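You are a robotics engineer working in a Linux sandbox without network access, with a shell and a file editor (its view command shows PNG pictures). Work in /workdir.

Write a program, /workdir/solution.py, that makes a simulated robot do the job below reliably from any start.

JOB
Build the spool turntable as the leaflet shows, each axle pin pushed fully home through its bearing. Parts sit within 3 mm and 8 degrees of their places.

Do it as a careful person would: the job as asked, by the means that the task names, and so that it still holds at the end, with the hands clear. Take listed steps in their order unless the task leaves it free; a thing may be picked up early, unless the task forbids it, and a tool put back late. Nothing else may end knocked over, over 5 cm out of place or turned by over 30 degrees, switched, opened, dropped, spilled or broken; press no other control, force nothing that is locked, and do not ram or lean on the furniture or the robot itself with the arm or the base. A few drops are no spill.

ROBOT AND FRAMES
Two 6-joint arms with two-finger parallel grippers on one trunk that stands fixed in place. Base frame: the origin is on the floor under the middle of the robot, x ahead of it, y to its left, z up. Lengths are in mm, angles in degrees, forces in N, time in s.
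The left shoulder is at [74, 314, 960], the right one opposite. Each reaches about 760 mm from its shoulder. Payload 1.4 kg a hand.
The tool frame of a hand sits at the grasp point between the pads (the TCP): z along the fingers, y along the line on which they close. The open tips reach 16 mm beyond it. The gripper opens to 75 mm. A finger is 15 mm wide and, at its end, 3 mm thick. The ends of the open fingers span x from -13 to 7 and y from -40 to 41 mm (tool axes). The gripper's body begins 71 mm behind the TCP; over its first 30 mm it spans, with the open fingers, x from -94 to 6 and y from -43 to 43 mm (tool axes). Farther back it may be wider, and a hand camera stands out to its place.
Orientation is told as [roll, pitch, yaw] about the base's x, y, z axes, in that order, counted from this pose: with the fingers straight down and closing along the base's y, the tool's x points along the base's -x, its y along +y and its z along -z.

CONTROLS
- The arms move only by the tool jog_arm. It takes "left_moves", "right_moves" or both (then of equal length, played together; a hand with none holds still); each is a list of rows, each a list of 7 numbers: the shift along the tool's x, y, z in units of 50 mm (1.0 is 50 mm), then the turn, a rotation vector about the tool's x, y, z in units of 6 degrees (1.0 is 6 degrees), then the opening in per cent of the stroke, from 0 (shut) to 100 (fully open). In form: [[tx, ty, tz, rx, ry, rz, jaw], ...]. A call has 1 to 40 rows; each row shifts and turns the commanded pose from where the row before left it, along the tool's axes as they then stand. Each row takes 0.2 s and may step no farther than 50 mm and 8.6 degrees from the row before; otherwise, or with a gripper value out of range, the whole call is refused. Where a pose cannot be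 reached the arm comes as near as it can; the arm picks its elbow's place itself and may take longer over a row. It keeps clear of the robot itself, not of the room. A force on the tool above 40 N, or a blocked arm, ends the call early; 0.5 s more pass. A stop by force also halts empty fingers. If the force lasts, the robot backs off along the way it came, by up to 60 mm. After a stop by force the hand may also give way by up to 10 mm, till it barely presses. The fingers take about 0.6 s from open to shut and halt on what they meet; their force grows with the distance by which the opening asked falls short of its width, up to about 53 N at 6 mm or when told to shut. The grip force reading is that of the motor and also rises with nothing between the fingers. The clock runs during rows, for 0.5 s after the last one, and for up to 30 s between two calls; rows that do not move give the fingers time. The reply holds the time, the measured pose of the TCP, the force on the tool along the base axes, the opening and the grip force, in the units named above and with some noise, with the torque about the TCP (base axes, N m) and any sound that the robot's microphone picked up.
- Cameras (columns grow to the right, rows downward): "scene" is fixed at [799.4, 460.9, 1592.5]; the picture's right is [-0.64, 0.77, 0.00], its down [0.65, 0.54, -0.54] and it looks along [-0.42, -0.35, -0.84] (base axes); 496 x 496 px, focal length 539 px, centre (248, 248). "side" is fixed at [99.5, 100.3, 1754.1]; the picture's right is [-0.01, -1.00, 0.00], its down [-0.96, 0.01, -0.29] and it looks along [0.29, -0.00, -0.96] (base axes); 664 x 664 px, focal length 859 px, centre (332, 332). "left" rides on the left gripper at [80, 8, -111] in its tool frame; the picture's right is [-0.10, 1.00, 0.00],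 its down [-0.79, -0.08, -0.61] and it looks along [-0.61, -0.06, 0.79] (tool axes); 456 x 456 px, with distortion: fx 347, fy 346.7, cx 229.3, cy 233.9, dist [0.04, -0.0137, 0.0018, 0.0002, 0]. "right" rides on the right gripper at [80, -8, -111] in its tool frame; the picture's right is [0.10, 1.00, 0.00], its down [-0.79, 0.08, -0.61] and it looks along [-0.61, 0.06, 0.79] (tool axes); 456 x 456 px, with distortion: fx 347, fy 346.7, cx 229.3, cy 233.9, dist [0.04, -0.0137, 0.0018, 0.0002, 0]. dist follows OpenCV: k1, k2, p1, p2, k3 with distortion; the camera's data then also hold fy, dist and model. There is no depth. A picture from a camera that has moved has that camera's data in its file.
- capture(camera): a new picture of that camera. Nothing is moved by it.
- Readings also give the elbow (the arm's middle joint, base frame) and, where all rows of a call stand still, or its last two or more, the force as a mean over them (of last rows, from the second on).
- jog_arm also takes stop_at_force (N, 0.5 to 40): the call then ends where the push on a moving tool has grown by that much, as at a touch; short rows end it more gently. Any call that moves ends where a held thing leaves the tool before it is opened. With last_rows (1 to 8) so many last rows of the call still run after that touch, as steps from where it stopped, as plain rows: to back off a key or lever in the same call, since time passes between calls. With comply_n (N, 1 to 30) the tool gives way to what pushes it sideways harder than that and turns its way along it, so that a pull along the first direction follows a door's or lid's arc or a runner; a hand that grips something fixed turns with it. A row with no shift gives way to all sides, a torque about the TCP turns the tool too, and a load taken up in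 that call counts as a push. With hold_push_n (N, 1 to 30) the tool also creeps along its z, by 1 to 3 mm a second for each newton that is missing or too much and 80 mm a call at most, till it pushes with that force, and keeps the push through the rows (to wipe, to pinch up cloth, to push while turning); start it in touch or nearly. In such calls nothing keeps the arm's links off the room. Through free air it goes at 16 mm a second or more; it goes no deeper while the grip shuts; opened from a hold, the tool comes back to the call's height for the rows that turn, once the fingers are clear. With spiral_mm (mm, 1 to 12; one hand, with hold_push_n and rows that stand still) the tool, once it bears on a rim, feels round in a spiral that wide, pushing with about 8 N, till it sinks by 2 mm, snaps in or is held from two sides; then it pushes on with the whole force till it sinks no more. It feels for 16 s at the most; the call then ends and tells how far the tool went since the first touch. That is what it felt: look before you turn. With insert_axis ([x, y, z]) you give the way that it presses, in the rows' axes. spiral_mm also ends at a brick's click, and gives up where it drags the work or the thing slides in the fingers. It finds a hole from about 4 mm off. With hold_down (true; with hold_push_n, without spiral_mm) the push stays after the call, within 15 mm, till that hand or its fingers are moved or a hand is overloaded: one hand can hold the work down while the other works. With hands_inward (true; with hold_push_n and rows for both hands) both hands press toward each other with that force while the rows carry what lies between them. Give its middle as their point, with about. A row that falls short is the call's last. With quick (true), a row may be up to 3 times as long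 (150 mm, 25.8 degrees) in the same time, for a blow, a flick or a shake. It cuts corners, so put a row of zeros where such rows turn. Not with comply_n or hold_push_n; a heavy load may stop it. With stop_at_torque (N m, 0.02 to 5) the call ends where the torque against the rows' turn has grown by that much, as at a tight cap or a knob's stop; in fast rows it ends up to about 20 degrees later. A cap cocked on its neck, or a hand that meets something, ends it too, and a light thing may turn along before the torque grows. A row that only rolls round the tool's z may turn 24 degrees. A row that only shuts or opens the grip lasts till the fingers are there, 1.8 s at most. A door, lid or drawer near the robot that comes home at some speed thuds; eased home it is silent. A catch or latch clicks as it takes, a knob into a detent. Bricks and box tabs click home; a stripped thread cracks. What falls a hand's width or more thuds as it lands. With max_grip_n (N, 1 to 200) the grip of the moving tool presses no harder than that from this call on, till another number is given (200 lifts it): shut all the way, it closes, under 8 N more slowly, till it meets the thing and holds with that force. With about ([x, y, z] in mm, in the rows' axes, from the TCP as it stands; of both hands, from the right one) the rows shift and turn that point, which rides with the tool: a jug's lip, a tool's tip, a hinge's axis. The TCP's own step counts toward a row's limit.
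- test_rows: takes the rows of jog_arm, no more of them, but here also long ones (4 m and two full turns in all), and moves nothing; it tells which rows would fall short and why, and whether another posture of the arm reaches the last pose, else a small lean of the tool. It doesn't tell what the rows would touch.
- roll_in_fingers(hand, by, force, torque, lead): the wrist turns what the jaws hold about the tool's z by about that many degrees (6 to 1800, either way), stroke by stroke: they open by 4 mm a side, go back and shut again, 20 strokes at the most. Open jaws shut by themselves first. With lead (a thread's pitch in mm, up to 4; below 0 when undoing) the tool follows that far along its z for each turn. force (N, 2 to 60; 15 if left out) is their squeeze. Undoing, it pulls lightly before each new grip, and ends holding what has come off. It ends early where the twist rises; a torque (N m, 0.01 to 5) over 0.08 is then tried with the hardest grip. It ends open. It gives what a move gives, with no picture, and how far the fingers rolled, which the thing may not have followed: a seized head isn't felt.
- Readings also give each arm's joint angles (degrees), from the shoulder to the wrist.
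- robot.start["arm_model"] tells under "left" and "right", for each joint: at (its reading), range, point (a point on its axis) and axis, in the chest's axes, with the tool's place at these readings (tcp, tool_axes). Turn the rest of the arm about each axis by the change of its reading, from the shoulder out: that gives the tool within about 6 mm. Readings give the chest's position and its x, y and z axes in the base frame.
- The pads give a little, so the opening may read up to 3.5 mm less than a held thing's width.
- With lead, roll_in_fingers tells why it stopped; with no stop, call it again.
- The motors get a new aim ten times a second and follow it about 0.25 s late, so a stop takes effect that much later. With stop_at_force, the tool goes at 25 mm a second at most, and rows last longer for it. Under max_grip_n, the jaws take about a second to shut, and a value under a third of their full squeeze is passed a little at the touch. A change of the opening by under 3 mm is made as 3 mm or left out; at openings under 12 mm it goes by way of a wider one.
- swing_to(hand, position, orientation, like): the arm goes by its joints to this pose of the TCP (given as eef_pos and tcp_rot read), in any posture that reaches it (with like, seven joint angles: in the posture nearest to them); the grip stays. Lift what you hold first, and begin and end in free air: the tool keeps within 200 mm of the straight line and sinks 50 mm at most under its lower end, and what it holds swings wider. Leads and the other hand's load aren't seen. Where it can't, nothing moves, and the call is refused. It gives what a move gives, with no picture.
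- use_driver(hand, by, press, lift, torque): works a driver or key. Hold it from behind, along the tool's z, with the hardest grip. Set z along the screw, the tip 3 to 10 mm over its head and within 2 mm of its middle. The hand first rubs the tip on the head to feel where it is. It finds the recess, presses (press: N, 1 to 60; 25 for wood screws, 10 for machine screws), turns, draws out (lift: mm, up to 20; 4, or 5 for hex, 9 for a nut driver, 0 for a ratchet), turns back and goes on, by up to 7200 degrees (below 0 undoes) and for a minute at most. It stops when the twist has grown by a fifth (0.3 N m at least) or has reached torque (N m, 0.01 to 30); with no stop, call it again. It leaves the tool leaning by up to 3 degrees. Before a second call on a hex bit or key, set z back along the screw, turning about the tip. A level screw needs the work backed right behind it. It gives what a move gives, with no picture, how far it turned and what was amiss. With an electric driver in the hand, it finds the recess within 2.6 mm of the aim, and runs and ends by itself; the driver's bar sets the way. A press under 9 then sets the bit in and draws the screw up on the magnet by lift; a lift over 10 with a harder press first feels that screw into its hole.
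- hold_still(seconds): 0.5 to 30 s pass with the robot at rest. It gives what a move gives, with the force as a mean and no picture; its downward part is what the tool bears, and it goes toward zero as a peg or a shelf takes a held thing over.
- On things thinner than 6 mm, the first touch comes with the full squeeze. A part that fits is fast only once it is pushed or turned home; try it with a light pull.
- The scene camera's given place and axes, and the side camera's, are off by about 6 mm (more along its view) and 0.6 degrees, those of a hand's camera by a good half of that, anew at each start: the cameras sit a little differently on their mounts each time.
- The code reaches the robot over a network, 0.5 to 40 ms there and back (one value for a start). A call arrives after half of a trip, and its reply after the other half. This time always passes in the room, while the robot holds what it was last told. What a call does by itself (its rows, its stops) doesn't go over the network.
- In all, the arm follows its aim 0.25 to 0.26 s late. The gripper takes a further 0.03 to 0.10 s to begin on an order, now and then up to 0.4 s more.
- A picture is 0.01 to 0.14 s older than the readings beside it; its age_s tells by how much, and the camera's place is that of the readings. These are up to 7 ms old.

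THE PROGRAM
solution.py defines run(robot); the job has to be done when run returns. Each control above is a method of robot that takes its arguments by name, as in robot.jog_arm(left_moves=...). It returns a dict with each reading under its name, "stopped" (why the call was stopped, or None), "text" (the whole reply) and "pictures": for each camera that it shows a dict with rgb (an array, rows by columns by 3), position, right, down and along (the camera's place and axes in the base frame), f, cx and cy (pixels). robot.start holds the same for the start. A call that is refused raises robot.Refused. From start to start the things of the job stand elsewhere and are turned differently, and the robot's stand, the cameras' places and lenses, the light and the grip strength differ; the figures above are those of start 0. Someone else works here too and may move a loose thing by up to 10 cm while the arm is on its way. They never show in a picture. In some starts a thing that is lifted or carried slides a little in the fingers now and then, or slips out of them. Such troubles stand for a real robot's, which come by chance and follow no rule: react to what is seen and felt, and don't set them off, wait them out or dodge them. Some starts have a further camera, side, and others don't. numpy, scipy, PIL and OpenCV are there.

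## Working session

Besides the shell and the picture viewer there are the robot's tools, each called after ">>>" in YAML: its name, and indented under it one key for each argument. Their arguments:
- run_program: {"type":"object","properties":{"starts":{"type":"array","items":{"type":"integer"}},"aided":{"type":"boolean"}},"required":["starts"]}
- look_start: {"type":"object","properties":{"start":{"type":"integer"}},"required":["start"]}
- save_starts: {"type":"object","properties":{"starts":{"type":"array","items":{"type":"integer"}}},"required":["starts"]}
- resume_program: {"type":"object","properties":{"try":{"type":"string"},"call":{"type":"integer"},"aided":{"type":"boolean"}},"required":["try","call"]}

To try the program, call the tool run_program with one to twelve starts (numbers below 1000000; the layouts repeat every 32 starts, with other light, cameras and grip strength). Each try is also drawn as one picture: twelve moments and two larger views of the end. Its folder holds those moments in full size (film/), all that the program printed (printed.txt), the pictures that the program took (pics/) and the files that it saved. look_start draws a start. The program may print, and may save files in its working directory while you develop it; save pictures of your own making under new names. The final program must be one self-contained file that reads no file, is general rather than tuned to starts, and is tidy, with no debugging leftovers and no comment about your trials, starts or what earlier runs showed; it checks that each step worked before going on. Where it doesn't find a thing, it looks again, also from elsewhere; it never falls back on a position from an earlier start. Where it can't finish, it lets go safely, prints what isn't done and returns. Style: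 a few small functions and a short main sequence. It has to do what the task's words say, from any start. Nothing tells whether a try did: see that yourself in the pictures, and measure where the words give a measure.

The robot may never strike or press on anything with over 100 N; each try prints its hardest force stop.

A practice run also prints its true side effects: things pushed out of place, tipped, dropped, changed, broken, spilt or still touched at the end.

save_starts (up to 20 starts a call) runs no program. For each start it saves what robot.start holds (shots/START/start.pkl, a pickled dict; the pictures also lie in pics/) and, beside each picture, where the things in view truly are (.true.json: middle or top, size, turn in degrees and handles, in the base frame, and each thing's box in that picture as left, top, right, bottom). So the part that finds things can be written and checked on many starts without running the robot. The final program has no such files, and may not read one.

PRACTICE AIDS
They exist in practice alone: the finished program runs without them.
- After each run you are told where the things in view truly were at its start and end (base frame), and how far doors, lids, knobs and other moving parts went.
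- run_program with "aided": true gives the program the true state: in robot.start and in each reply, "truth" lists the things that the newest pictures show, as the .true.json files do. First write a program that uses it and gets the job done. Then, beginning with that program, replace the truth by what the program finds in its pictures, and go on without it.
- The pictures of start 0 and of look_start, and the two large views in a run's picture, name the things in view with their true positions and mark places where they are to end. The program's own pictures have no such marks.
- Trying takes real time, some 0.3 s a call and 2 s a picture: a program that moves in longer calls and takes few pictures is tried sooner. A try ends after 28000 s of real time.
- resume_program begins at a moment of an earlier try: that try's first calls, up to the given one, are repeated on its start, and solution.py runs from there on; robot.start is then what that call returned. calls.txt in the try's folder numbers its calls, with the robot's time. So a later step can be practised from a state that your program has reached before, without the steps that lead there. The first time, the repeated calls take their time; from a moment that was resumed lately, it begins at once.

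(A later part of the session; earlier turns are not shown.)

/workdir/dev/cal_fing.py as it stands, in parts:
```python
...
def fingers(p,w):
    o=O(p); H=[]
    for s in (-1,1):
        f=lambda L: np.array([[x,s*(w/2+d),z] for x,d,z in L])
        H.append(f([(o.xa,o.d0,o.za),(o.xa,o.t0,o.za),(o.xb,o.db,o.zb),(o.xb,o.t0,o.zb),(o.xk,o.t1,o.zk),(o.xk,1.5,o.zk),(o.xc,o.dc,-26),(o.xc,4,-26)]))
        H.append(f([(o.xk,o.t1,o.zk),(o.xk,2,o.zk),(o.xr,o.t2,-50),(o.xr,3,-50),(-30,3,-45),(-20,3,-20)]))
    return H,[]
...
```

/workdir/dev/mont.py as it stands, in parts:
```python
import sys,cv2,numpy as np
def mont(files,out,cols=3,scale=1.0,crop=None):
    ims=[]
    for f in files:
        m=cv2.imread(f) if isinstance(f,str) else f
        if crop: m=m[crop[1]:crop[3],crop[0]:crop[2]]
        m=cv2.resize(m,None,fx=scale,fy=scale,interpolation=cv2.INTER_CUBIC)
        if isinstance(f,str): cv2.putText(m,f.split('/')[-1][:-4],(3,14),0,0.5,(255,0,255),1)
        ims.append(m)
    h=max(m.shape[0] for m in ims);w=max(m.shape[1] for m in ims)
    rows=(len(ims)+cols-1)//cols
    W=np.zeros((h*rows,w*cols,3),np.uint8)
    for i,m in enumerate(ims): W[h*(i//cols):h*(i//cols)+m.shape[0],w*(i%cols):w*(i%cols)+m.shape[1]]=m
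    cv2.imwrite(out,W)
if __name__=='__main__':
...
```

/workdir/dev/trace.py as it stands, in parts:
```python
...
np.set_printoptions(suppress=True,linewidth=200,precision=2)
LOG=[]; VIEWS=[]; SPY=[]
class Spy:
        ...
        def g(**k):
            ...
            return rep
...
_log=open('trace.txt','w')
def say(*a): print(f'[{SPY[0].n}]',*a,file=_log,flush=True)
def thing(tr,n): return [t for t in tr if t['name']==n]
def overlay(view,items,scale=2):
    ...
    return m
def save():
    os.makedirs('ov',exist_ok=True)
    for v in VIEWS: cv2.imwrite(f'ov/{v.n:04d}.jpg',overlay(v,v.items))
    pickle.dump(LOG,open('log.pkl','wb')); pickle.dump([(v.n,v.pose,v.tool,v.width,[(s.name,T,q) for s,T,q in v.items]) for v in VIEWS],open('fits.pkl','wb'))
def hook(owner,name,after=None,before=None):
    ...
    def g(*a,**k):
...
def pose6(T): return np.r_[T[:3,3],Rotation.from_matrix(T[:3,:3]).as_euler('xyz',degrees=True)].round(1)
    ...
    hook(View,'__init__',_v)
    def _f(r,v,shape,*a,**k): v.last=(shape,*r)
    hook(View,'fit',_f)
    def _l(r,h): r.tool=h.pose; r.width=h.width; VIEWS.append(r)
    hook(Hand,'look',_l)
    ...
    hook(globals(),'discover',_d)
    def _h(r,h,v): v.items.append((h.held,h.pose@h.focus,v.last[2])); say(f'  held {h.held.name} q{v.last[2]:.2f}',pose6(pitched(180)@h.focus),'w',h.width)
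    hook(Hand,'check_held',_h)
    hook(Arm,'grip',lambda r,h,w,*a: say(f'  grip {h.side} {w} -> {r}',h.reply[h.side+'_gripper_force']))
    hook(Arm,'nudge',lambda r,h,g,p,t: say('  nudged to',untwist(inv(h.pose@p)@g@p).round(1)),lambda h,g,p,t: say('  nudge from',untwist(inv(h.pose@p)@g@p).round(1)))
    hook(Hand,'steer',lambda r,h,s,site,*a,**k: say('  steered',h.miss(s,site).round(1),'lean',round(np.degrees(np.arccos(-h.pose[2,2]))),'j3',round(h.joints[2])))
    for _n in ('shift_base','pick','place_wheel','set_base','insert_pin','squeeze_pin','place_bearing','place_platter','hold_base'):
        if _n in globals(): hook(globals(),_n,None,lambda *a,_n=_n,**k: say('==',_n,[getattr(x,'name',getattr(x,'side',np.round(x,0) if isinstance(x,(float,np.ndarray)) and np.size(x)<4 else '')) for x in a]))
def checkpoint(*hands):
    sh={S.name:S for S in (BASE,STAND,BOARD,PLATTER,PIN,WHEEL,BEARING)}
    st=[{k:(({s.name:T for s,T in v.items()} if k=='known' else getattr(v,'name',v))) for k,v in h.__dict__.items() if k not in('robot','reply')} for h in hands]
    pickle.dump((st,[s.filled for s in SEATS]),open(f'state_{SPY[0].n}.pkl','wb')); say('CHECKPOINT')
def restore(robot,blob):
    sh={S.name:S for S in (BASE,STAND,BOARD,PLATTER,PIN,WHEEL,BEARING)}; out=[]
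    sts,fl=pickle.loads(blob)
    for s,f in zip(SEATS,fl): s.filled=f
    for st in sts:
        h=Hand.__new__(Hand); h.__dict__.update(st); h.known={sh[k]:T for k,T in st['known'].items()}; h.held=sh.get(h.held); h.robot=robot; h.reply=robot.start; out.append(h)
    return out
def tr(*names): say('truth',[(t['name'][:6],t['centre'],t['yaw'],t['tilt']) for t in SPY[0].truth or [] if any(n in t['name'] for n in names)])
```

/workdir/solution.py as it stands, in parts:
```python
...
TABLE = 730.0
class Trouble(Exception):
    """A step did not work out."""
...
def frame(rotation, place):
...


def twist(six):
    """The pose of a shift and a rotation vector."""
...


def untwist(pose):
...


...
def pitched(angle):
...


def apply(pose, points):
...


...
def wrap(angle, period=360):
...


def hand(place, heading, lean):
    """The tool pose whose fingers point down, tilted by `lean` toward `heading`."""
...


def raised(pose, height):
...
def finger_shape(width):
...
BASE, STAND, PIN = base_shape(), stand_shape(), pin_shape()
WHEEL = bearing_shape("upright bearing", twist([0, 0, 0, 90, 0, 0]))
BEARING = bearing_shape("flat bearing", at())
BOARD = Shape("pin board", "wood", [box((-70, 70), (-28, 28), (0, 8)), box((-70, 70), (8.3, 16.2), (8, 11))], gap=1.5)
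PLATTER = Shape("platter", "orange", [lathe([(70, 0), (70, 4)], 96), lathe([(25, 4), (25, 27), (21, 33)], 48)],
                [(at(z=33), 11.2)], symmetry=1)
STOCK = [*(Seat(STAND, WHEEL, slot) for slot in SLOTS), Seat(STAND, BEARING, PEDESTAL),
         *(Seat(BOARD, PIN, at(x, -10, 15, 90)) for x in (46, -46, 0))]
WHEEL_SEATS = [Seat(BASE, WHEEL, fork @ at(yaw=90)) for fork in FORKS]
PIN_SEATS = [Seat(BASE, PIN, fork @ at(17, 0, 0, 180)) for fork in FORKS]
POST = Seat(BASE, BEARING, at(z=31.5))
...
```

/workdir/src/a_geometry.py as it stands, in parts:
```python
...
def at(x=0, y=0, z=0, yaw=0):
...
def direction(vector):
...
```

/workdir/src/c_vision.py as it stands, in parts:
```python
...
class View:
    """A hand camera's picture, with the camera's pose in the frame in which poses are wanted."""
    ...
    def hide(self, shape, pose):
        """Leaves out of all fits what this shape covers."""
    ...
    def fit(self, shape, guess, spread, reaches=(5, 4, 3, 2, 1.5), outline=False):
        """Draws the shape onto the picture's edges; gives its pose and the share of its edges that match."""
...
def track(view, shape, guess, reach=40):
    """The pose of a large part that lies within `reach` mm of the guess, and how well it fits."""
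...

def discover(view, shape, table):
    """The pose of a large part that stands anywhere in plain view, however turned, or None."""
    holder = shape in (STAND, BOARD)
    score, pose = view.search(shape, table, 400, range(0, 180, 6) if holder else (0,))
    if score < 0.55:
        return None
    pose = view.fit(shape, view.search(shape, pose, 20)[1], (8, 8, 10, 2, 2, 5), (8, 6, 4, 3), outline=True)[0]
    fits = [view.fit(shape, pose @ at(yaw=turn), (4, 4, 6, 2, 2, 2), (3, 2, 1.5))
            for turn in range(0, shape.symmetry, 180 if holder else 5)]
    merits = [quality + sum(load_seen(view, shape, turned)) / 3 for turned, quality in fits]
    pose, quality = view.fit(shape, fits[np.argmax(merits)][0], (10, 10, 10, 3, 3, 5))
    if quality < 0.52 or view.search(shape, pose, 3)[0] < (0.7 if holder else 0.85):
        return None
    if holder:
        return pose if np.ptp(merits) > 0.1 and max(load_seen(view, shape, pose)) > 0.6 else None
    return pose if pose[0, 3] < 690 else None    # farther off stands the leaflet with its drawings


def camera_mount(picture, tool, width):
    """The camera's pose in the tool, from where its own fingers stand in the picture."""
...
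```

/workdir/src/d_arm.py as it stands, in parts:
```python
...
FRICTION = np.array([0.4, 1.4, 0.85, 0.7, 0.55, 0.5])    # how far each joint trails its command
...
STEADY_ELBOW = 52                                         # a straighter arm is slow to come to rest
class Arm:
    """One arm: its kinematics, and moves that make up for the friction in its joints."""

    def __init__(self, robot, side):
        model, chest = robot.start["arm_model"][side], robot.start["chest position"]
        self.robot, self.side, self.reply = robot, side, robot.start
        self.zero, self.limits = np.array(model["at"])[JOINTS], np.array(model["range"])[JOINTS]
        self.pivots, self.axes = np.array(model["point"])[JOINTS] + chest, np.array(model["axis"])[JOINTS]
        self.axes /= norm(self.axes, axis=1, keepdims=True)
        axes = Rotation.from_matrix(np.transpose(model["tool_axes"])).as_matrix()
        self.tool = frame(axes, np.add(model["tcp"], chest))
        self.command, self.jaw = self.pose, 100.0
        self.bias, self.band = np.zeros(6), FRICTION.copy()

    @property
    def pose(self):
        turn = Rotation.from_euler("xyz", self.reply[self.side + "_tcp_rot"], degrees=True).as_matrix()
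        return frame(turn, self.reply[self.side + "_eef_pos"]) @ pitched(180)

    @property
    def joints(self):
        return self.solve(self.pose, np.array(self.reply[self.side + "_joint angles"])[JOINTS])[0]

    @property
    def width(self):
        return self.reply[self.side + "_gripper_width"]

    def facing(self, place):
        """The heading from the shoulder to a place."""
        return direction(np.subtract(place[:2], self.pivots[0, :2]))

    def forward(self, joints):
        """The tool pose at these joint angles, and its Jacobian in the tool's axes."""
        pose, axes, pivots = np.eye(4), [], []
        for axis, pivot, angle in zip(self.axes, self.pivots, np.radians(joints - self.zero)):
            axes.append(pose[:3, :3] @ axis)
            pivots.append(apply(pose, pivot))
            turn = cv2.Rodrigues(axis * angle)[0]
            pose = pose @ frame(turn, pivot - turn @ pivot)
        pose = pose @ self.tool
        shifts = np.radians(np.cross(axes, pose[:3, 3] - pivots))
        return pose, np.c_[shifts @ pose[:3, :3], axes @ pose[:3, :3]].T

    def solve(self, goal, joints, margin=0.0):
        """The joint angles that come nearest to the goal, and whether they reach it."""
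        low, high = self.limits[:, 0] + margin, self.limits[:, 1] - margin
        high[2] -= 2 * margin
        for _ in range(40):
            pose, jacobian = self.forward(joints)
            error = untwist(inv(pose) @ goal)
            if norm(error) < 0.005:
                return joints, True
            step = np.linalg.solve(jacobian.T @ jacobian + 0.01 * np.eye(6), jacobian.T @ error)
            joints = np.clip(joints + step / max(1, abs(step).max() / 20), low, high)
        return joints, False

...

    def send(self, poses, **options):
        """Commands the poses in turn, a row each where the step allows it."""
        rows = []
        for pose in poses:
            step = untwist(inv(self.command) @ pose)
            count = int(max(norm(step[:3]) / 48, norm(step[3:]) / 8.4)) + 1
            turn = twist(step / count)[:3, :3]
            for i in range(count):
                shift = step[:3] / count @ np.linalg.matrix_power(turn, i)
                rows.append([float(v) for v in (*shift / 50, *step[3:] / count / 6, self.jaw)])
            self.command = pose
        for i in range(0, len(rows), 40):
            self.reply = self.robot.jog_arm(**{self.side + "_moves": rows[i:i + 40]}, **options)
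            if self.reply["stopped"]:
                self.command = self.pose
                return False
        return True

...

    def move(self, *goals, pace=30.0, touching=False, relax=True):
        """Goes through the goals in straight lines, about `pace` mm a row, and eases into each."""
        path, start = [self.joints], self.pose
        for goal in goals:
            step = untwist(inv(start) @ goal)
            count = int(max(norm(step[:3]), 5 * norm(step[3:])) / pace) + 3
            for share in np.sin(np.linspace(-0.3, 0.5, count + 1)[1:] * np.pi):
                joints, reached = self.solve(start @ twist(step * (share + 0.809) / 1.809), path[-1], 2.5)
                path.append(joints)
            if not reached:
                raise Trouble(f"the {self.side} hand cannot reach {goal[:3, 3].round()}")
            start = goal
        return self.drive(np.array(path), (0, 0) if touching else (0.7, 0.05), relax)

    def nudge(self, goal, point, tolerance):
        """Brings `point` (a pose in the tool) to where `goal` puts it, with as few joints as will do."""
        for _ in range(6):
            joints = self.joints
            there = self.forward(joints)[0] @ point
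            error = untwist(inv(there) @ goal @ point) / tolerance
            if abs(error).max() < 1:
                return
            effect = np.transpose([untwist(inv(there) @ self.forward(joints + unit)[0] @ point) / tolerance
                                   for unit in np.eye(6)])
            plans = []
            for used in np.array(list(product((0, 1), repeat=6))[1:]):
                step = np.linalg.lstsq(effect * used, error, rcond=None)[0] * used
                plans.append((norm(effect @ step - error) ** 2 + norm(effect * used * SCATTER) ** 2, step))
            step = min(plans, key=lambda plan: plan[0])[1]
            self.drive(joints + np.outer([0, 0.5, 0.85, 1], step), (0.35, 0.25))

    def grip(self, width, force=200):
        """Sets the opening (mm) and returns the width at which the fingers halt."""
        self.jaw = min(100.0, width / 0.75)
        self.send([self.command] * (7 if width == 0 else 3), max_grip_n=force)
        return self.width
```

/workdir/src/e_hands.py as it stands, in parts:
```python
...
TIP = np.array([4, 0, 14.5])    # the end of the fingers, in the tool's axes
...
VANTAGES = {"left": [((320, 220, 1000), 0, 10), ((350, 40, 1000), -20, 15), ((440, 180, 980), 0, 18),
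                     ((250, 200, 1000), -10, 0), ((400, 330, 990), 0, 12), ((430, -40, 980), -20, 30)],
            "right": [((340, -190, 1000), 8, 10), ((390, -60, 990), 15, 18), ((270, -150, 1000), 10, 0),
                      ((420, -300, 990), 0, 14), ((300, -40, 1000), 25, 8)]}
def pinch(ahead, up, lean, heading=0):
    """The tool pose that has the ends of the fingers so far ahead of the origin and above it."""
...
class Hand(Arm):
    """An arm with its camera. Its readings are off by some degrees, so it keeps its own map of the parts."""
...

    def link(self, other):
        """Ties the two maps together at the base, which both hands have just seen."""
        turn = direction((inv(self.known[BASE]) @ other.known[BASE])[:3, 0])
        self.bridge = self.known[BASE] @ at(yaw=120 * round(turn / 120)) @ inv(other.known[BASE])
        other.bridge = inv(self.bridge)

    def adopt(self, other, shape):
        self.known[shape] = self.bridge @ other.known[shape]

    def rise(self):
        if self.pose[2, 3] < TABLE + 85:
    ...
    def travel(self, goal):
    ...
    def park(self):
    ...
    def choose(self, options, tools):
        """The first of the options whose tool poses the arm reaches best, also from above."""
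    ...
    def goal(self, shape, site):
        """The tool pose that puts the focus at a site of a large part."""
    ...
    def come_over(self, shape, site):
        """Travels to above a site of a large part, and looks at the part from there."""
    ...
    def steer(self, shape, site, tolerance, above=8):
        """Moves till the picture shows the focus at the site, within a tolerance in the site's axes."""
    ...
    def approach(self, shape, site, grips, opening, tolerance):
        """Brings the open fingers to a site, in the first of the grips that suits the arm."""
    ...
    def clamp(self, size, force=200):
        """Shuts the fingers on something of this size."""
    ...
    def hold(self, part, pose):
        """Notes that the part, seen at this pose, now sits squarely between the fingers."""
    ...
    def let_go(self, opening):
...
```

View /tmp/a.png

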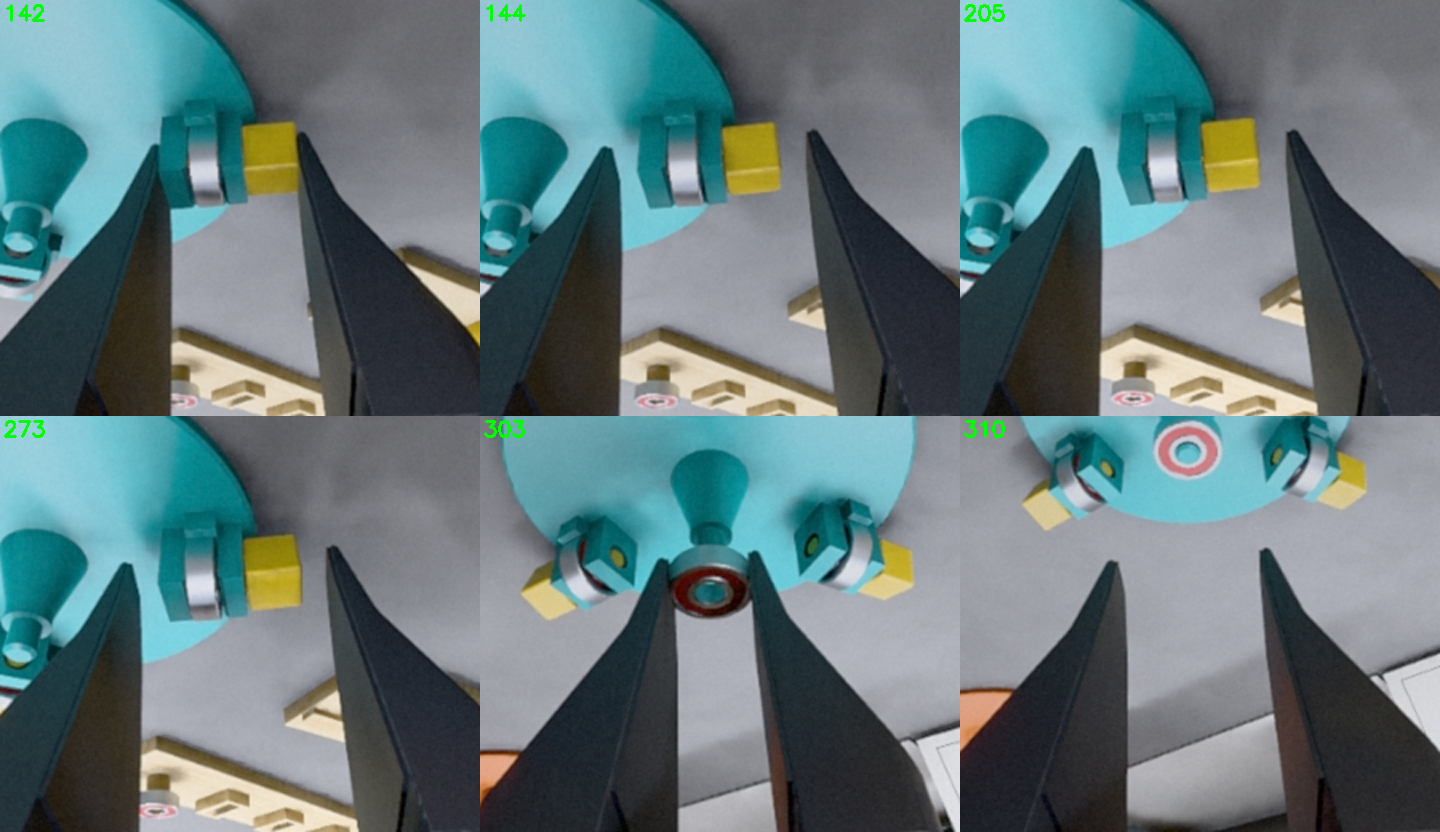

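```bash
cd /workdir && grep -o "[Ss]ound[^.]*\." -h runs/017_start*/calls.txt | sort | uniq -c | head -3; python3 - <<'E'
import sys; sys.path.insert(0,'dev')
exec(open('dev/dv.py').read())
import collections
for run in ('017_start0','017_start4','016_start21','013_start0'):
    L=pickle.load(open(f'runs/{run}/log.pkl','rb'))
    print(run,collections.Counter(str(r.get('sound')) for k,r,a in L if k!='cap').most_common(3))
    F=pickle.load(open(f'runs/{run}/fits.pkl','rb'))
    A=[];B=[];TT=[]
    for (n0,c0,t0,w0,i0),(n1,c1,t1,w1,i1) in zip(F,F[1:]):
        s0=[x for x in i0 if x[0] in('base','bearing stand','pin board') and x[2]>.5]; s1=[x for x in i1 if x[0] in('base','bearing stand','pin board') and x[2]>.5]
        if not s0 or not s1 or s0[0][0]!=s1[0][0] or n1-n0>3 or abs(w0-w1)>2: continue
        P0,P1=s0[0][1],s1[0][1]
        d=t1[:3,3]-t0[:3,3]
        if not(20<-d[2]<70) or norm(d[:2])>25: continue
        true=(inv(P1)@t1)[:3,3]-(inv(P0)@t0)[:3,3]
        viaMap=P0[:3,:3].T@d
        viaYaw=at(yaw=-direction(P0[:3,0]))[:3,:3]@d
        A.append(true-viaMap);B.append(true-viaYaw);TT.append(np.degrees(np.arccos(P0[2,2])))
    print(len(A),'tilt',np.round(np.mean(TT),1),'map rms',np.sqrt((np.array(A)**2).mean(0)),'level rms',np.sqrt((np.array(B)**2).mean(0)))
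E
```

```text
017_start0 [('None', 235)]
23 tilt 2.2 map rms [1.27 1.87 0.3 ] level rms [0.66 0.57 0.29]
017_start4 [('None', 273)]
23 tilt 3.0 map rms [1.89 2.53 0.57] level rms [0.82 0.52 0.52]
016_start21 [('None', 33)]
2 tilt 3.3 map rms [ 1.76 10.91  1.53] level rms [ 1.54 12.4   2.17]
013_start0 [('None', 173)]
8 tilt 1.9 map rms [1.34 1.68 1.34] level rms [1.16 1.71 1.43]
```

```bash
cd /workdir
for p in upright pin flat platter; do echo $p; grep -h "held $p" runs/017_start*/trace.txt | sed 's/.* q\([0-9.]*\) .*/\1/' | tr '\n' ' '; echo; done; grep -h "held pin" runs/017_start0/trace.txt | head -8 | cut -c1-90;  grep -h "held upr" runs/017_start0/trace.txt | head -5 | cut -c1-90; grep -h "held [fp]l" runs/017_start0/trace.txt | head -8 | cut -c1-90; for p in base bearing pin platter; do echo $p; grep -h "track $p" runs/017_start*/trace.txt | sed 's/.* q\([0-9.]*\) .*/\1/' | sort | awk '{a[NR]=$1} END{print a[1],a[int(NR*.1)+1],a[int(NR/2)],a[NR]}'; done
```

```text
upright
0.71 0.76 0.65 0.63 0.72 0.73 0.68 0.68 0.64 0.69 0.80 0.73 0.77 0.59 0.64 0.66 0.66 0.51 0.48 0.56 0.55 0.44 0.62 0.72 0.55 0.45 
pin
0.78 0.76 0.70 0.68 0.70 0.58 0.69 0.70 0.75 0.76 0.73 0.61 0.73 0.73 0.80 0.79 0.74 0.80 0.79 0.65 0.67 0.47 0.50 0.49 0.55 0.60 0.70 0.70 0.53 0.49 0.69 0.57 0.51 0.43 0.42 0.42 0.57 0.64 0.65 
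flat
0.68 0.69 0.70 0.68 0.62 0.54 0.58 0.58 0.57 0.56 0.42 
platter

[108]   held pin q0.78 [ -2.4   0.  -14.6   0.   29.8  -0. ] w 12.9
[110]   held pin q0.76 [ -2.1   0.  -14.3  -0.   31.1  -0. ] w 12.9
[112]   held pin q0.70 [ -2.1  -0.  -14.3  -0.   30.9  -0. ] w 12.9
[119]   held pin q0.68 [ -2.1  -0.  -14.3  -0.   31.   -0. ] w 12.9
[123]   held pin q0.70 [ -2.1  -0.  -14.4  -0.   30.7  -0. ] w 12.9
[125]   held pin q0.58 [ -2.1  -0.  -14.2  -0.   31.1  -0. ] w 12.9
[127]   held pin q0.69 [ -2.1   0.  -14.2   0.   31.2  -0. ] w 12.9
[178]   held pin q0.70 [ -1.7   0.  -13.8   0.   30.9  -0. ] w 12.9
[30]   held upright bearing q0.71 [ -0.3  -0.  -18.   -0.   15.1  -0. ] w 6.2
[32]   held upright bearing q0.76 [ -0.2   0.  -18.2  -0.   15.1  -0. ] w 6.2
[34]   held upright bearing q0.65 [ -0.6   0.  -18.2  -0.   15.2  -0. ] w 6.2
[36]   held upright bearing q0.63 [ -0.4  -0.  -18.2  -0.   15.1  -0. ] w 6.2
[53]   held upright bearing q0.72 [ -0.7   0.  -16.8   0.   15.1  -0. ] w 6.2
[286]   held flat bearing q0.68 [ -0.1   0.  -11.   -0.   16.4  -0. ] w 20.3
[288]   held flat bearing q0.69 [ -0.1   0.  -11.1   0.   15.8   0. ] w 20.3
[296]   held flat bearing q0.70 [ -0.1   0.  -11.1  -0.   15.9   0. ] w 20.3
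[303]   held flat bearing q0.68 [ -0.1   0.  -11.1   0.   15.9  -0. ] w 20.3
[305]   held flat bearing q0.62 [ -0.2  -0.  -10.9   0.   15.6  -0. ] w 20.3
[307]   held flat bearing q0.54 [ -0.2   0.  -11.   -0.   15.4  -0. ] w 20.3
base
0.44 0.58 0.68 0.81
bearing
0.59 0.60 0.68 0.77
pin
0.66 0.68 0.72 0.79
platter
0.61 0.70 0.80 0.89
```

```bash
cd /workdir && cp -r src src_v1 && python3 - <<'E'
import re
p='src/d_arm.py'; s=open(p).read()
s=s.replace('''        self.command, self.jaw = self.pose, 100.0
        self.bias, self.band = np.zeros(6), FRICTION.copy()

    @property
    def pose(self):
        turn = Rotation.from_euler("xyz", self.reply[self.side + "_tcp_rot"], degrees=True).as_matrix()
        return frame(turn, self.reply[self.side + "_eef_pos"]) @ pitched(180)
''','''        self.tilt = np.eye(3)    # how the tool is truly tilted from where it is read
        self.aim, self.jaw = self.joints, 100.0
        self.bias, self.band = np.zeros(6), FRICTION.copy()

    @property
    def pose(self):
        turn = Rotation.from_euler("xyz", self.reply[self.side + "_tcp_rot"], degrees=True).as_matrix()
        return frame(self.tilt @ turn, self.reply[self.side + "_eef_pos"]) @ pitched(180)
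''')
s=s.replace('''    def solve(self, goal, joints, margin=0.0):
        """The joint angles that come nearest to the goal, and whether they reach it."""
''','''    def as_read(self, pose):
        return frame(self.tilt.T @ pose[:3, :3], pose[:3, 3])

    def solve(self, goal, joints, margin=0.0):
        """The joint angles that come nearest to the goal, and whether they reach it."""
''')
s=s.replace("error = untwist(inv(pose) @ goal)\n            if norm","error = untwist(inv(pose) @ self.as_read(goal))\n            if norm")
a=s.index('    def send('); b=s.index('    def move(')
s=s[:a]+'''    def send(self, aims, **options):
        """Commands these joint angles in turn, a row each where the step allows it."""
        rows = []
        for aim in aims:
            step = untwist(inv(self.forward(self.aim)[0]) @ self.forward(aim)[0])
            count = int(max(norm(step[:3]) / 48, norm(step[3:]) / 8.4)) + 1
            turn = twist(step / count)[:3, :3]
            for i in range(count):
                shift = step[:3] / count @ np.linalg.matrix_power(turn, i)
                rows.append([float(v) for v in (*shift / 50, *step[3:] / count / 6, self.jaw)])
            self.aim = aim
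        for i in range(0, len(rows), 40):
            self.reply = self.robot.jog_arm(**{self.side + "_moves": rows[i:i + 40]}, **options)
            if self.reply["stopped"]:
                reason, self.reply = self.reply["stopped"], self.robot.hold_still(seconds=1)
                self.aim = self.joints + self.bias
                raise Trouble(f"the {self.side} arm was stopped: {reason}")

    def drive(self, path, learn=(0, 0)):
        """Follows a path of joint angles, leading each moving joint by its friction."""
        steps = np.diff(path, axis=0)
        leads = np.sign(steps) * (np.ptp(path, axis=0) > 0.05) * self.band
        rest = 9 if path[:, 2].min() < STEADY_ELBOW - 8 else 1
        aims = [path[0] + 0.8 * leads[0], *(path[1:] + leads), *[path[-1] + leads[-1]] * 3, *[path[-1]] * rest]
        self.send(aims + self.bias)
        short = np.clip(path[-1] - self.joints, -1.5, 1.5) * (leads[-1] != 0)
        self.bias = np.clip(self.bias + learn[0] * short, -2.5, 2.5)
        self.band = np.clip(self.band + learn[1] * short * np.sign(leads[-1]), 0.5 * FRICTION, 1.6 * FRICTION)

'''+s[b:]
s=s.replace("touching=False, relax=True):","touching=False):").replace("return self.drive(np.array(path), (0, 0) if touching else (0.7, 0.05), relax)","self.drive(np.array(path), (0, 0) if touching else (0.7, 0.05))")
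s=s.replace("error = untwist(inv(there) @ goal @ point) / tolerance","error = untwist(inv(there) @ self.as_read(goal) @ point) / tolerance")
s=s.replace("self.send([self.command] * (7","self.send([self.aim] * (7")
open(p,'w').write(s)

p='src/e_hands.py'; s=open(p).read()
a=s.index('    def __init__'); b=s.index('    def link(')
s=s[:a]+'''    def __init__(self, robot, side):
        super().__init__(robot, side)
        self.mount, self.held, self.taken = None, None, None
        self.known, self.missing = {}, {BASE, STAND, BOARD, PLATTER}
        self.focus = np.eye(4)     # the pose in the tool that is steered: the held part, or the thing to be gripped
        self.bridge = np.eye(4)    # from the other hand's map to this one's

    def look(self):
        picture = self.robot.capture(camera=self.side)["pictures"][self.side]
        if self.mount is None:
            self.mount = camera_mount(picture, self.as_read(self.pose), self.width)
        view = View(picture, self.pose @ self.mount)
        view.free[365:] = 0
        view.hide(finger_shape(round(self.width)), self.pose)
        if self.held:
            self.check_held(view)
        return view

    def check_held(self, view):
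        """Follows the held part as it sits, or slides, between the fingers."""
        if self.width < 3:
            raise Trouble(f"the {self.held.name} has slipped out")
        spread = (1, 0.01, 1, 0.01, 3, 0.01)
        pose, quality = view.fit(self.held, self.pose @ self.taken, spread)
        slides = [at(x, 0, z) @ self.taken for x, z in product((-6, -3, 0, 3, 6), (-3, 0, 3, 6, 9))]
        slid, better = max((view.fit(self.held, self.pose @ slide, np.multiply(spread, 3)) for slide in slides),
                           key=lambda fit: fit[1])
        if better > quality + 0.12:
            pose, self.taken = slid, inv(self.pose) @ slid
        self.focus = inv(self.pose) @ pose
        view.hide(self.held, pose)

    def level(self, view, pose):
        """Sets the map upright by a part that stands on the table, and gives that part's pose anew."""
        turn = twist([0, 0, 0, *np.degrees(np.cross(pose[:3, 2], (0, 0, 1)))])
        righting = at(*self.pose[:3, 3]) @ turn @ at(*-self.pose[:3, 3])
        self.tilt, view.pose = turn[:3, :3] @ self.tilt, righting @ view.pose
        return righting @ pose

    def locate(self, shape, view=None):
        """Finds in a new picture a large part that is about where it was last seen."""
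        view = view or self.look()
        pose, quality = track(view, shape, self.known[shape])
        if quality < 0.4:
            self.missing.add(shape)
            raise Trouble(f"the {shape.name} is not where it was")
        self.known[shape] = pose if shape is PLATTER and pose[2, 3] > TABLE + 18 else self.level(view, pose)
        return view

    def survey(self, *shapes):
        """Looks over the table, from one place after another, till none of these large parts is missing."""
        for vantage in VANTAGES[self.side] * 2:
            wanted = [shape for shape in shapes if shape in self.missing]
            if not wanted:
                return
            self.travel(hand(*vantage))
            view = self.look()
            for shape in wanted:
                pose = discover(view, shape)
                if pose is not None:
                    self.note(shape, self.level(view, pose))
        raise Trouble(f"the {wanted[0].name} is not to be seen")

    def note(self, shape, pose):
        """Enters a part in the map; the base keeps the order of its forks."""
        if shape is BASE and shape in self.known:
            pose = pose @ at(yaw=120 * round(direction((inv(pose) @ self.known[BASE])[:3, 0]) / 120))
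        self.known[shape] = pose
        self.missing.discard(shape)

'''+s[b:]
s=s.replace('''        self.known[shape] = self.bridge @ other.known[shape]
''','''        self.known[shape] = self.bridge @ other.known[shape]
        self.missing.discard(shape)
''')
open(p,'w').write(s)

p='src/c_vision.py'; s=open(p).read()
s=s.replace('''def discover(view, shape, table):
    """The pose of a large part that stands anywhere in plain view, however turned, or None."""
    holder = shape in (STAND, BOARD)
''','''def discover(view, shape):
    """The pose of a large part that stands anywhere in plain view, however turned, or None."""
    holder, ray = shape in (STAND, BOARD), view.pose[:3, :3] @ (0, -0.3, 1)
    table = at(*view.pose[:3, 3] + ray * (TABLE - view.pose[2, 3]) / ray[2])
''')
open(p,'w').write(s)
E
cat > src/f_steps.py <<'E'
# ---------------------------------------------------------------- the base

def facing_site(arm, shape, site=np.eye(4)):
    """A site of a large part, turned so that its x points away from the arm's shoulder."""
    pose = arm.known[shape] @ site
    return site @ at(yaw=arm.facing(pose[:3, 3]) - direction(pose[:3, 0]))


def find_parts(left, right):
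    """Looks for the large parts whose places are not known."""
    unlinked = BASE not in right.known
    if PLATTER in right.missing:
        left.park()
        right.survey(PLATTER, *[BASE] * unlinked)
    if left.missing - {PLATTER}:
        right.park()
        left.survey(BASE, STAND, BOARD)
    if unlinked:
        right.link(left)


def work_spot(left, right):
    """A place for the base, near its own, that is free of the other parts and suits both arms."""
    base = left.known[BASE][:3, 3]
    left.adopt(right, PLATTER)
    others = np.vstack([apply(left.known[shape], shape.points) for shape in (STAND, BOARD, PLATTER)])
    front = min(others[:, 0].min(), base[0] - BASE.radius) + BASE.radius

    def cost(spot):
        room = norm(others[:, :2] - spot[:2], axis=1).min()
        far_left = norm(spot[:2] - left.pivots[0, :2])
        far_right = norm(apply(right.bridge, spot)[:2] - right.pivots[0, :2])
        return (0.2 * norm(spot - base) + 10 * max(0, 105 - room) + 5 * max(0, front - spot[0])
                + max(0, far_left - 470) + max(0, far_right - 520) + max(0, 400 - far_left))

    return min((base + (x, y, 0) for x, y in product(range(-160, 161, 10), repeat=2)), key=cost)


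def shift_base(arm, shift, turn):
    """Lifts the base a little by its cone, and sets it down shifted and turned."""
    site = facing_site(arm, BASE) @ at(yaw=-turn / 2)
    grips = [pinch(-4, 23, lean, aside) for lean in LEANS[:5] for aside in (0, -15, 15)]
    ends = arm.known[BASE] @ site, at(*shift) @ arm.known[BASE] @ at(yaw=turn) @ site
    arm.approach(BASE, site, [arm.choose(grips, lambda grip: [end @ grip for end in ends])], 34, (2, 2, 2, 2, 2, 5))
    arm.clamp((4, 20), 25)
    start, in_hand = arm.known[BASE], inv(arm.pose) @ arm.known[BASE]
    way = [at(*np.multiply(shift, share)) @ start @ at(0, 0, height, turn * share) @ inv(in_hand)
           for share, height in ((0, 14), (0.33, 14), (0.67, 14), (1, 14), (1, 1))]
    try:
        arm.move(*way, pace=14)
    finally:
        arm.known[BASE] = arm.pose @ in_hand
        arm.grip(34)
    arm.rise()
    arm.locate(BASE)


def fork_turn(left, seat):
    """The turn of the base that makes the fork with this seat face the left shoulder."""
    base = left.known[BASE]
    return wrap(left.facing(base[:3, 3]) + 180 - direction(base[:3, :3] @ seat.pose[:3, 3]))


def next_seat(left, seats):
    return min((seat for seat in seats if not seat.filled), key=lambda seat: abs(fork_turn(left, seat)))


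def set_base(left, right, seat=None):
    """Sets the base where both hands can work on it, with one of its forks, or this seat's, toward the left arm."""
    for _ in range(3):
        base, spot = left.known[BASE][:3, 3], work_spot(left, right)
        turn = fork_turn(left, seat or PIN_SEATS[0]) + left.facing(spot) - left.facing(base)
        turn = wrap(turn, 360 if seat else 120)
        if norm(spot - base) < 25 and abs(turn) < 15:
            return
        near = not left.held and norm(base[:2] - left.pivots[0, :2]) < 590
        arm, other = (left, right) if near or right.held else (right, left)
        other.park()
        right.adopt(left, BASE)
        shift_base(arm, spot - base, np.clip(turn, -130, 130))
        other.adopt(arm, BASE)
        right.park()
    raise Trouble("the base does not stay where it is set down")


# ---------------------------------------------------------------- the small parts

WIDTHS = {WHEEL: 7, PIN: 14, BEARING: 22}
GRIPS = {WHEEL: [pinch(-4, 2, lean, heading) for lean in LEANS for heading in (0, 180)],
         PIN: [pinch(-2, -0.5, lean) for lean in (30, 35, 39)],
         BEARING: [pinch(-2, -4.5, lean) for lean in LEANS]}


def fetch(left, part):
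    """Takes the next part of this kind from its holder."""
    seat = next((seat for seat in STOCK if seat.part is part and seat.filled), None)
    if seat is None:
        raise Trouble(f"no {part.name} is left")
    site, width = facing_site(left, STAND, seat.pose) if part is BEARING else seat.pose, WIDTHS[part]
    left.approach(seat.holder, site, GRIPS[part], width + 18, (1.5, 1.5, 1.5, 1.5, 2.5, 2))
    left.clamp((width - 4, width + 1.5))
    left.hold(part, left.known[seat.holder] @ site)
    seat.filled = False
    left.rise()


def check_seat(left, seat):
    """Looks from above whether the bearing just let go of sits in its seat."""
    left.rise()
    seat.filled = True
    view, home = left.locate(BASE), left.known[BASE] @ seat.pose
    pose, quality = view.fit(seat.shape, home, (1.5, 1.5, 1.5, 2, 2, 2), (4, 3, 2, 1.5))
    seat.filled = quality > 0.45 and norm((pose - home)[:3, 3]) < 2.5
    if not seat.filled:
        raise Trouble(f"the {seat.part.name} is not in its seat")


def fit_wheel(left, right):
    """Lowers an upright bearing into a fork till the fingers are just over its walls, and lets it go."""
    set_base(left, right)
    if not left.held:
        fetch(left, WHEEL)
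    seat = next_seat(left, WHEEL_SEATS)
    sites = [seat.pose @ hand((0, 0, 0), heading, lean) @ frame(left.focus[:3, :3], 0)
             for lean in LEANS for heading in (0, 180)]
    site = left.choose(sites, lambda site: [left.goal(BASE, site)])
    left.come_over(BASE, raised(site, 22))
    left.steer(BASE, raised(site, 22), (1.7, 0.6, 2.2, 1.5, 3, 1.5), above=6)
    height = 10.5 - apply(site @ inv(left.focus), TIP)[2] + site[2, 3]
    left.move(left.goal(BASE, raised(site, height)), pace=2.5, touching=True)
    left.locate(BASE)
    if norm(left.miss(BASE, raised(site, height))[:3]) > 4:
        raise Trouble("the upright bearing did not go into its fork")
    left.let_go(22)
    check_seat(left, seat)


def pin_gap(left, seat):
    """How far the pin in this seat stands out, as seen in a new picture."""
    view, home = left.locate(BASE), left.known[BASE] @ seat.pose
    fits = [view.fit(seat.shape, home @ twist([-gap, 0, 0, roll, 0, 0]), (2, 0.5, 0.5, 10, 1, 1), (3, 2, 1.5))
            for gap in range(0, 18, 2) for roll in (-22, 0, 22)]
    pose, quality = max(fits, key=lambda fit: fit[1])
    if quality < 0.4:
        raise Trouble("a pin is not to be seen in its fork")
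    return -(inv(home) @ pose)[0, 3]


def squeeze_pin(left, seat):
    """Presses a pin home, with one finger on its head and the other behind the fork."""
    grips = [pinch(-4, -2, lean, heading) for lean in LEANS for heading in (90, -90)]
    left.focus = inv(left.choose(grips, lambda grip: [left.known[BASE] @ seat.pose @ grip]))
    left.come_over(BASE, seat.pose @ at(10.5))
    for _ in range(3):
        gap = pin_gap(left, seat)
        if gap < 0.7:
            return left.rise()
        left.grip(49 + gap)
        left.steer(BASE, seat.pose @ at(10.5 - gap / 2), (2, 1.5, 1.2, 2, 2, 2))
        left.grip(0)
        left.grip(50)
    raise Trouble("a pin does not go home")


def fit_pin(left, right):
    """Slides a pin through a fork and its bearing."""
    seat = next_seat(left, PIN_SEATS)
    set_base(left, right, seat)
    if not left.held:
        fetch(left, PIN)
    left.come_over(BASE, seat.pose @ at(-30))
    left.move(left.goal(BASE, seat.pose @ at(-30, 0, 8)), pace=12)
    left.locate(BASE)
    left.steer(BASE, seat.pose @ at(-24), (1.5, 0.7, 0.7, 3, 1.5, 1.5), above=0)
    outside = left.pose @ left.focus @ at(-4) @ inv(left.focus)
    try:
        for depth in (-12, 1, 2):
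            left.move(left.goal(BASE, seat.pose @ at(depth)), pace=2.5, touching=True)
            left.locate(BASE)
            if left.miss(BASE, seat.pose)[0] > -3:
                break
        if left.miss(BASE, seat.pose)[0] < -8:
            raise Trouble("the pin did not go in")
    except Trouble:
        left.move(outside, pace=4, touching=True)
        raise
    left.let_go(26)
    seat.filled = True
    left.rise()


def press_pins(left, right):
    set_base(left, right)
    for seat in PIN_SEATS:
        squeeze_pin(left, seat)


def lower(arm, miss, rim):
    """Lowers the held part over something whose top is `rim` above its seat, mending its aim by `miss`."""
    def toward(error, height):
        here, error = arm.pose @ arm.focus, error - (0, 0, height, 0, 0, 0)
        return frame(twist(-error)[:3, :3] @ here[:3, :3], here[:3, 3] - error[:3]) @ inv(arm.focus)

    tolerance = np.array([0.7, 0.7, 1.5, 1.2, 1.2, 20])
    for _ in range(5):
        arm.move(toward(miss(), rim + 8), pace=8)
        error = miss()
        arm.move(toward(error, rim + 3), pace=3)
        for _ in range(3):
            error = miss()
            if (abs(error - (0, 0, rim + 3, 0, 0, 0)) < 1.4 * tolerance).all():
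                break
            arm.nudge(toward(error, rim + 3), arm.focus, tolerance)
        else:
            error = miss()
        for _ in range(4):
            arm.move(toward(error, max(-2, min(error[2], rim) - 5)), pace=2, touching=True)
            error = miss()
            if error[2] < 2.2 and norm(error[:2]) < 2.5:
                return
    raise Trouble(f"the {arm.held.name} does not go down into its seat")


def offset(part, seat):
    """The shift and the tilt of a round part from its seat."""
    return np.r_[(part - seat)[:3, 3], np.degrees(np.cross(seat[:3, 2], part[:3, 2]))]


def fit_bearing(left, right):
    """Slips the flat bearing over the centre post."""
    def miss():
        left.locate(BASE)
        return offset(left.pose @ left.focus, left.known[BASE] @ POST.pose)

    set_base(left, right)
    if not left.held:
        fetch(left, BEARING)
    sites = [facing_site(left, BASE, POST.pose) @ at(yaw=aside) for aside in (0, -20, 20)]
    left.come_over(BASE, left.choose(sites, lambda site: [left.goal(BASE, site)]))
    lower(left, miss, 9)
    left.let_go(36)
    check_seat(left, POST)


# ---------------------------------------------------------------- the platter

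def take_platter(left, right):
    left.park()
    site = facing_site(right, PLATTER)
    ends = right.known[PLATTER] @ site, right.known[BASE] @ facing_site(right, BASE, at(z=28))
    grip = right.choose([pinch(-4, 14, lean) for lean in LEANS], lambda grip: [end @ grip for end in ends])
    right.approach(PLATTER, site, [grip], 75, (2, 2, 2, 1.5, 1.5, 8))
    right.clamp((44, 52))
    right.hold(PLATTER, right.known[PLATTER] @ site)
    right.rise()


def watch_base(left):
    """Sets the left camera where it sees the base under the platter."""
    site = left.known[BASE] @ facing_site(left, BASE)
    tools = [site @ at(yaw=aside) @ hand((-125, 0, 95), 0, lean) for lean in (40, 35) for aside in (0, -15, -30, -45)]
    left.grip(0, 10)
    left.travel(left.choose(tools, lambda tool: [tool]))
    left.locate(BASE)


def fit_platter(left, right):
    """The right hand sets the platter over the flat bearing, while the left one watches from the side."""
    def miss():
        if right.held:
            left.known[PLATTER] = at(*(right.pose @ right.focus - right.known[PLATTER])[:3, 3]) @ left.known[PLATTER]
            right.known[PLATTER] = right.pose @ right.focus
        view = left.locate(PLATTER)
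        view.hide(PLATTER, left.known[PLATTER])
        left.locate(BASE, view)
        return offset(left.known[PLATTER], left.known[BASE] @ at(z=28))

    right.adopt(left, BASE)
    if not right.held:
        take_platter(left, right)
    watch_base(left)
    right.adopt(left, BASE)
    right.travel(raised(right.goal(BASE, facing_site(right, BASE, at(z=28))), 45))
    right.known[PLATTER] = right.pose @ right.focus
    left.adopt(right, PLATTER)
    lower(right, miss, 7)
    right.let_go(75)
    right.rise()
    error = miss()
    if norm(error[:3]) > 3.5 or norm(error[3:]) > 3:
        raise Trouble("the platter does not sit on its bearing")


E
cat > src/g_main.py <<'E'
# ---------------------------------------------------------------- the job

STEPS = [*[("an upright bearing", fit_wheel)] * 3, *[("an axle pin", fit_pin)] * 3, ("pressing the pins home", press_pins),
         ("the flat bearing", fit_bearing), ("the platter", fit_platter)]


def attempt(step, left, right):
    """Does a step, and begins it anew with a fresh look where it goes wrong."""
    for _ in range(6):
        try:
            for arm in (left, right):
                if arm.width < 3:
                    arm.held = None
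                arm.rise()
            find_parts(left, right)
            step(left, right)
            return True
        except Trouble as trouble:
            print(f"Trying again: {trouble}.")
    return False


def run(robot):
    left, right = Hand(robot, "left"), Hand(robot, "right")
    for done, (_, step) in enumerate(STEPS):
        if not attempt(step, left, right):
            print("Not done:", ", ".join(name for name, _ in STEPS[done:]))
            break
    left.park()
    right.park()
E
cat > mk.sh <<'E'
#!/bin/bash
cat src/[a-g]_*.py dev/trace.py dev/$1.py > solution.py && python3 -c "import ast;ast.parse(open('solution.py').read())"
E
python3 - <<'E'
p='/workdir/dev/trace.py'; s=open(p).read()
a=s.index("    def _h(r,h,v)"); b=s.index("def checkpoint")
s=s[:a]+'''    def _h(r,h,v):
        q=v.fit(h.held,h.pose@h.focus,(.01,)*6,(1.5,))[1] if 0 else QS[0]; v.items.append((h.held,h.pose@h.focus,q)); say(f'  held {h.held.name} q{QS[0]:.2f}/{max(QS[1:]):.2f}',pose6(pitched(180)@h.focus),'w',h.width)
    hook(Hand,'check_held',_h,lambda *a: QS.clear())
    hook(Arm,'grip',lambda r,h,w,*a: say(f'  grip {h.side} {w:.0f} -> {r}',h.reply[h.side+'_gripper_force']))
    hook(Arm,'nudge',lambda r,h,g,p,t: say('  nudged to',untwist(inv(h.pose@p)@g@p).round(1)),lambda h,g,p,t: say('  nudge from',untwist(inv(h.pose@p)@g@p).round(1)))
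    hook(Hand,'steer',lambda r,h,s,site,*a,**k: say('  steered',h.miss(s,site).round(1),'lean',round(np.degrees(np.arccos(-h.pose[2,2]))),'j3',round(h.joints[2])))
    hook(Hand,'let_go',None,lambda h,w: say('  letgo',h.held.name,h.reply[h.side+'_wrist_force']))
    def _m(r,h,s,site):
        if h.held and sys._getframe(2).f_code.co_name!='steer': say('  miss',r.round(1))
    hook(Hand,'miss',_m)
    def _o(r,*a): say('  offset',r.round(1),'true',true_offset())
    hook(globals(),'offset',_o)
    hook(globals(),'pin_gap',lambda r,l,s: say(f'  gap {r:.1f} q{max(QS[-27:]):.2f}'))
    def _s(r,l,s): l_=VIEWS[-1]; l_.items.append(l_.last); say(f'  seated q{l_.last[2]:.2f}',untwist(inv(l.known[BASE]@s.pose)@l_.last[1]).round(1))
    hook(globals(),'check_seat',_s)
    for _n in ('shift_base','fetch','squeeze_pin','lower','take_platter','watch_base'):
        if _n in globals(): hook(globals(),_n,None,lambda *a,_n=_n,**k: say('=',_n,[getattr(x,'name',getattr(x,'side',np.round(x,0) if isinstance(x,(float,np.ndarray)) and np.size(x)<4 else '')) for x in a]))
    def _print(*a): say('PRINT',*a); _p(*a)
    _p=print
def true_offset():
    T=SPY[0].truth or []; b=thing(T,'teal turntable base')
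    if not b: return None
    b=np.array(b[0]['centre']); c=[np.array(t['centre'])-b-(0,0,26 if 'plat' in t['name'] else 13.5) for t in T if 'platter' in t['name'] or ('skate' in t['name'] and t['tilt']<45)]
    c=[x for x in c if norm(x[:2])<40]
    return max(c,key=lambda x:x[2]) if c else None
'''+s[b:]
s=s.replace("def _f(r,v,shape,*a,**k): v.last=(shape,*r)","def _f(r,v,shape,*a,**k): v.last=(shape,*r); QS.append(r[1])")
s=s.replace("LOG=[]; VIEWS=[]","import sys\nQS=[]; LOG=[]; VIEWS=[]")
s=s.replace("def say(*a): print(","import builtins\ndef say(*a): builtins.print(")
s=s.replace("    def _print(*a): say('PRINT',*a); _p(*a)\n    _p=print\n","    def print(*a): say('PRINT',*a)\n")
s=s.replace("{s.name:T for s,T in v.items()} if k=='known' else getattr(v,'name',v)","{s.name:T for s,T in v.items()} if k=='known' else [s.name for s in v] if k=='missing' else getattr(v,'name',v)")
s=s.replace("h.held=sh.get(h.held);","h.held=sh.get(h.held); h.missing={sh[k] for k in st['missing']};")
s=s.replace("VIEWS.append(r)","VIEWS.append(r); r.hue=r.hue")
open(p,'w').write(s)
E
cat > dev/m1.py <<'E'
_run=run
hook(globals(),'attempt',None,lambda step,l,r: (checkpoint(l,r),say('==',step.__name__,round(l.reply['clock']))))
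def run(robot):
    robot=Spy(robot)
    try:
        _run(robot)
        robot.capture(camera='scene'); say('END',LOG[-2][1]['clock'])
    except Exception:
        import traceback; say('CRASH',traceback.format_exc()); raise
    finally: save()
E
./mk.sh m1 && python3 -c "
import os; os.chdir('/tmp'); exec(open('/workdir/solution.py').read()); print('ok')"; python3 -m pyflakes --version
```

```text
Traceback (most recent call last):
  File "<string>", line 2, in <module>
    import os; os.chdir('/tmp'); exec(open('/workdir/solution.py').read()); print('ok')
                                                                            ~~~~~^^^^^^
  File "<string>", line 1087, in print
  File "<string>", line 1027, in say
IndexError: list index out of range
python3.13: No module named pyflakes
```

```bash
cd /workdir && df -h . | tail -1; du -sh runs/017_start0 runs/017_start0/{pics,ov,log.pkl,film}; free -g | head -2; python3 - <<'E'
p='/workdir/dev/trace.py'; s=open(p).read()
s=s.replace("VIEWS.append(r); r.hue=r.hue","flush(); VIEWS.append(r)")
s=s.replace('''def save():
    os.makedirs('ov',exist_ok=True)
    for v in VIEWS: cv2.imwrite(f'ov/{v.n:04d}.jpg',overlay(v,v.items))
''','''def flush():
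    os.makedirs('ov',exist_ok=True)
    if VIEWS:
        v=VIEWS[-1]; cv2.imwrite(f'ov/{v.n:04d}.jpg',overlay(v,v.items)); v.image=v.hue=v.saturation=v.free=v.dark=None
def save():
    flush()
''')
open(p,'w').write(s)
E
./mk.sh m1; cat > dev/sumry.py <<'E'
# one line per try: troubles, time, end state from the last seen truth
import sys,glob,re,pickle,numpy as np
for d in sorted(glob.glob(f'runs/{sys.argv[1]}_start*'),key=lambda d:int(d.split('start')[1])):
    t=open(d+'/trace.txt').read().split('\n')
    steps=[l for l in t if '] ==' in l]
    print(d[5:],'steps',len(steps),t[-2][:60] if len(t)>1 else '')
    for l in t:
        if any(k in l for k in ('PRINT','CRASH','STOPPED')):
            n=int(l[1:l.index(']')]); st=[s for s in steps if int(s[1:s.index(']')])<=n][-1]
            print('    ',st.split()[2],l.replace('PRINT Trying again: ','')[:150])
E
```

```text
/dev/vda        252G  2.3G   79G   3% /
129M	runs/017_start0
               total        used        free      shared  buff/cache   available
Mem:               3           0           3           0           0           3
```

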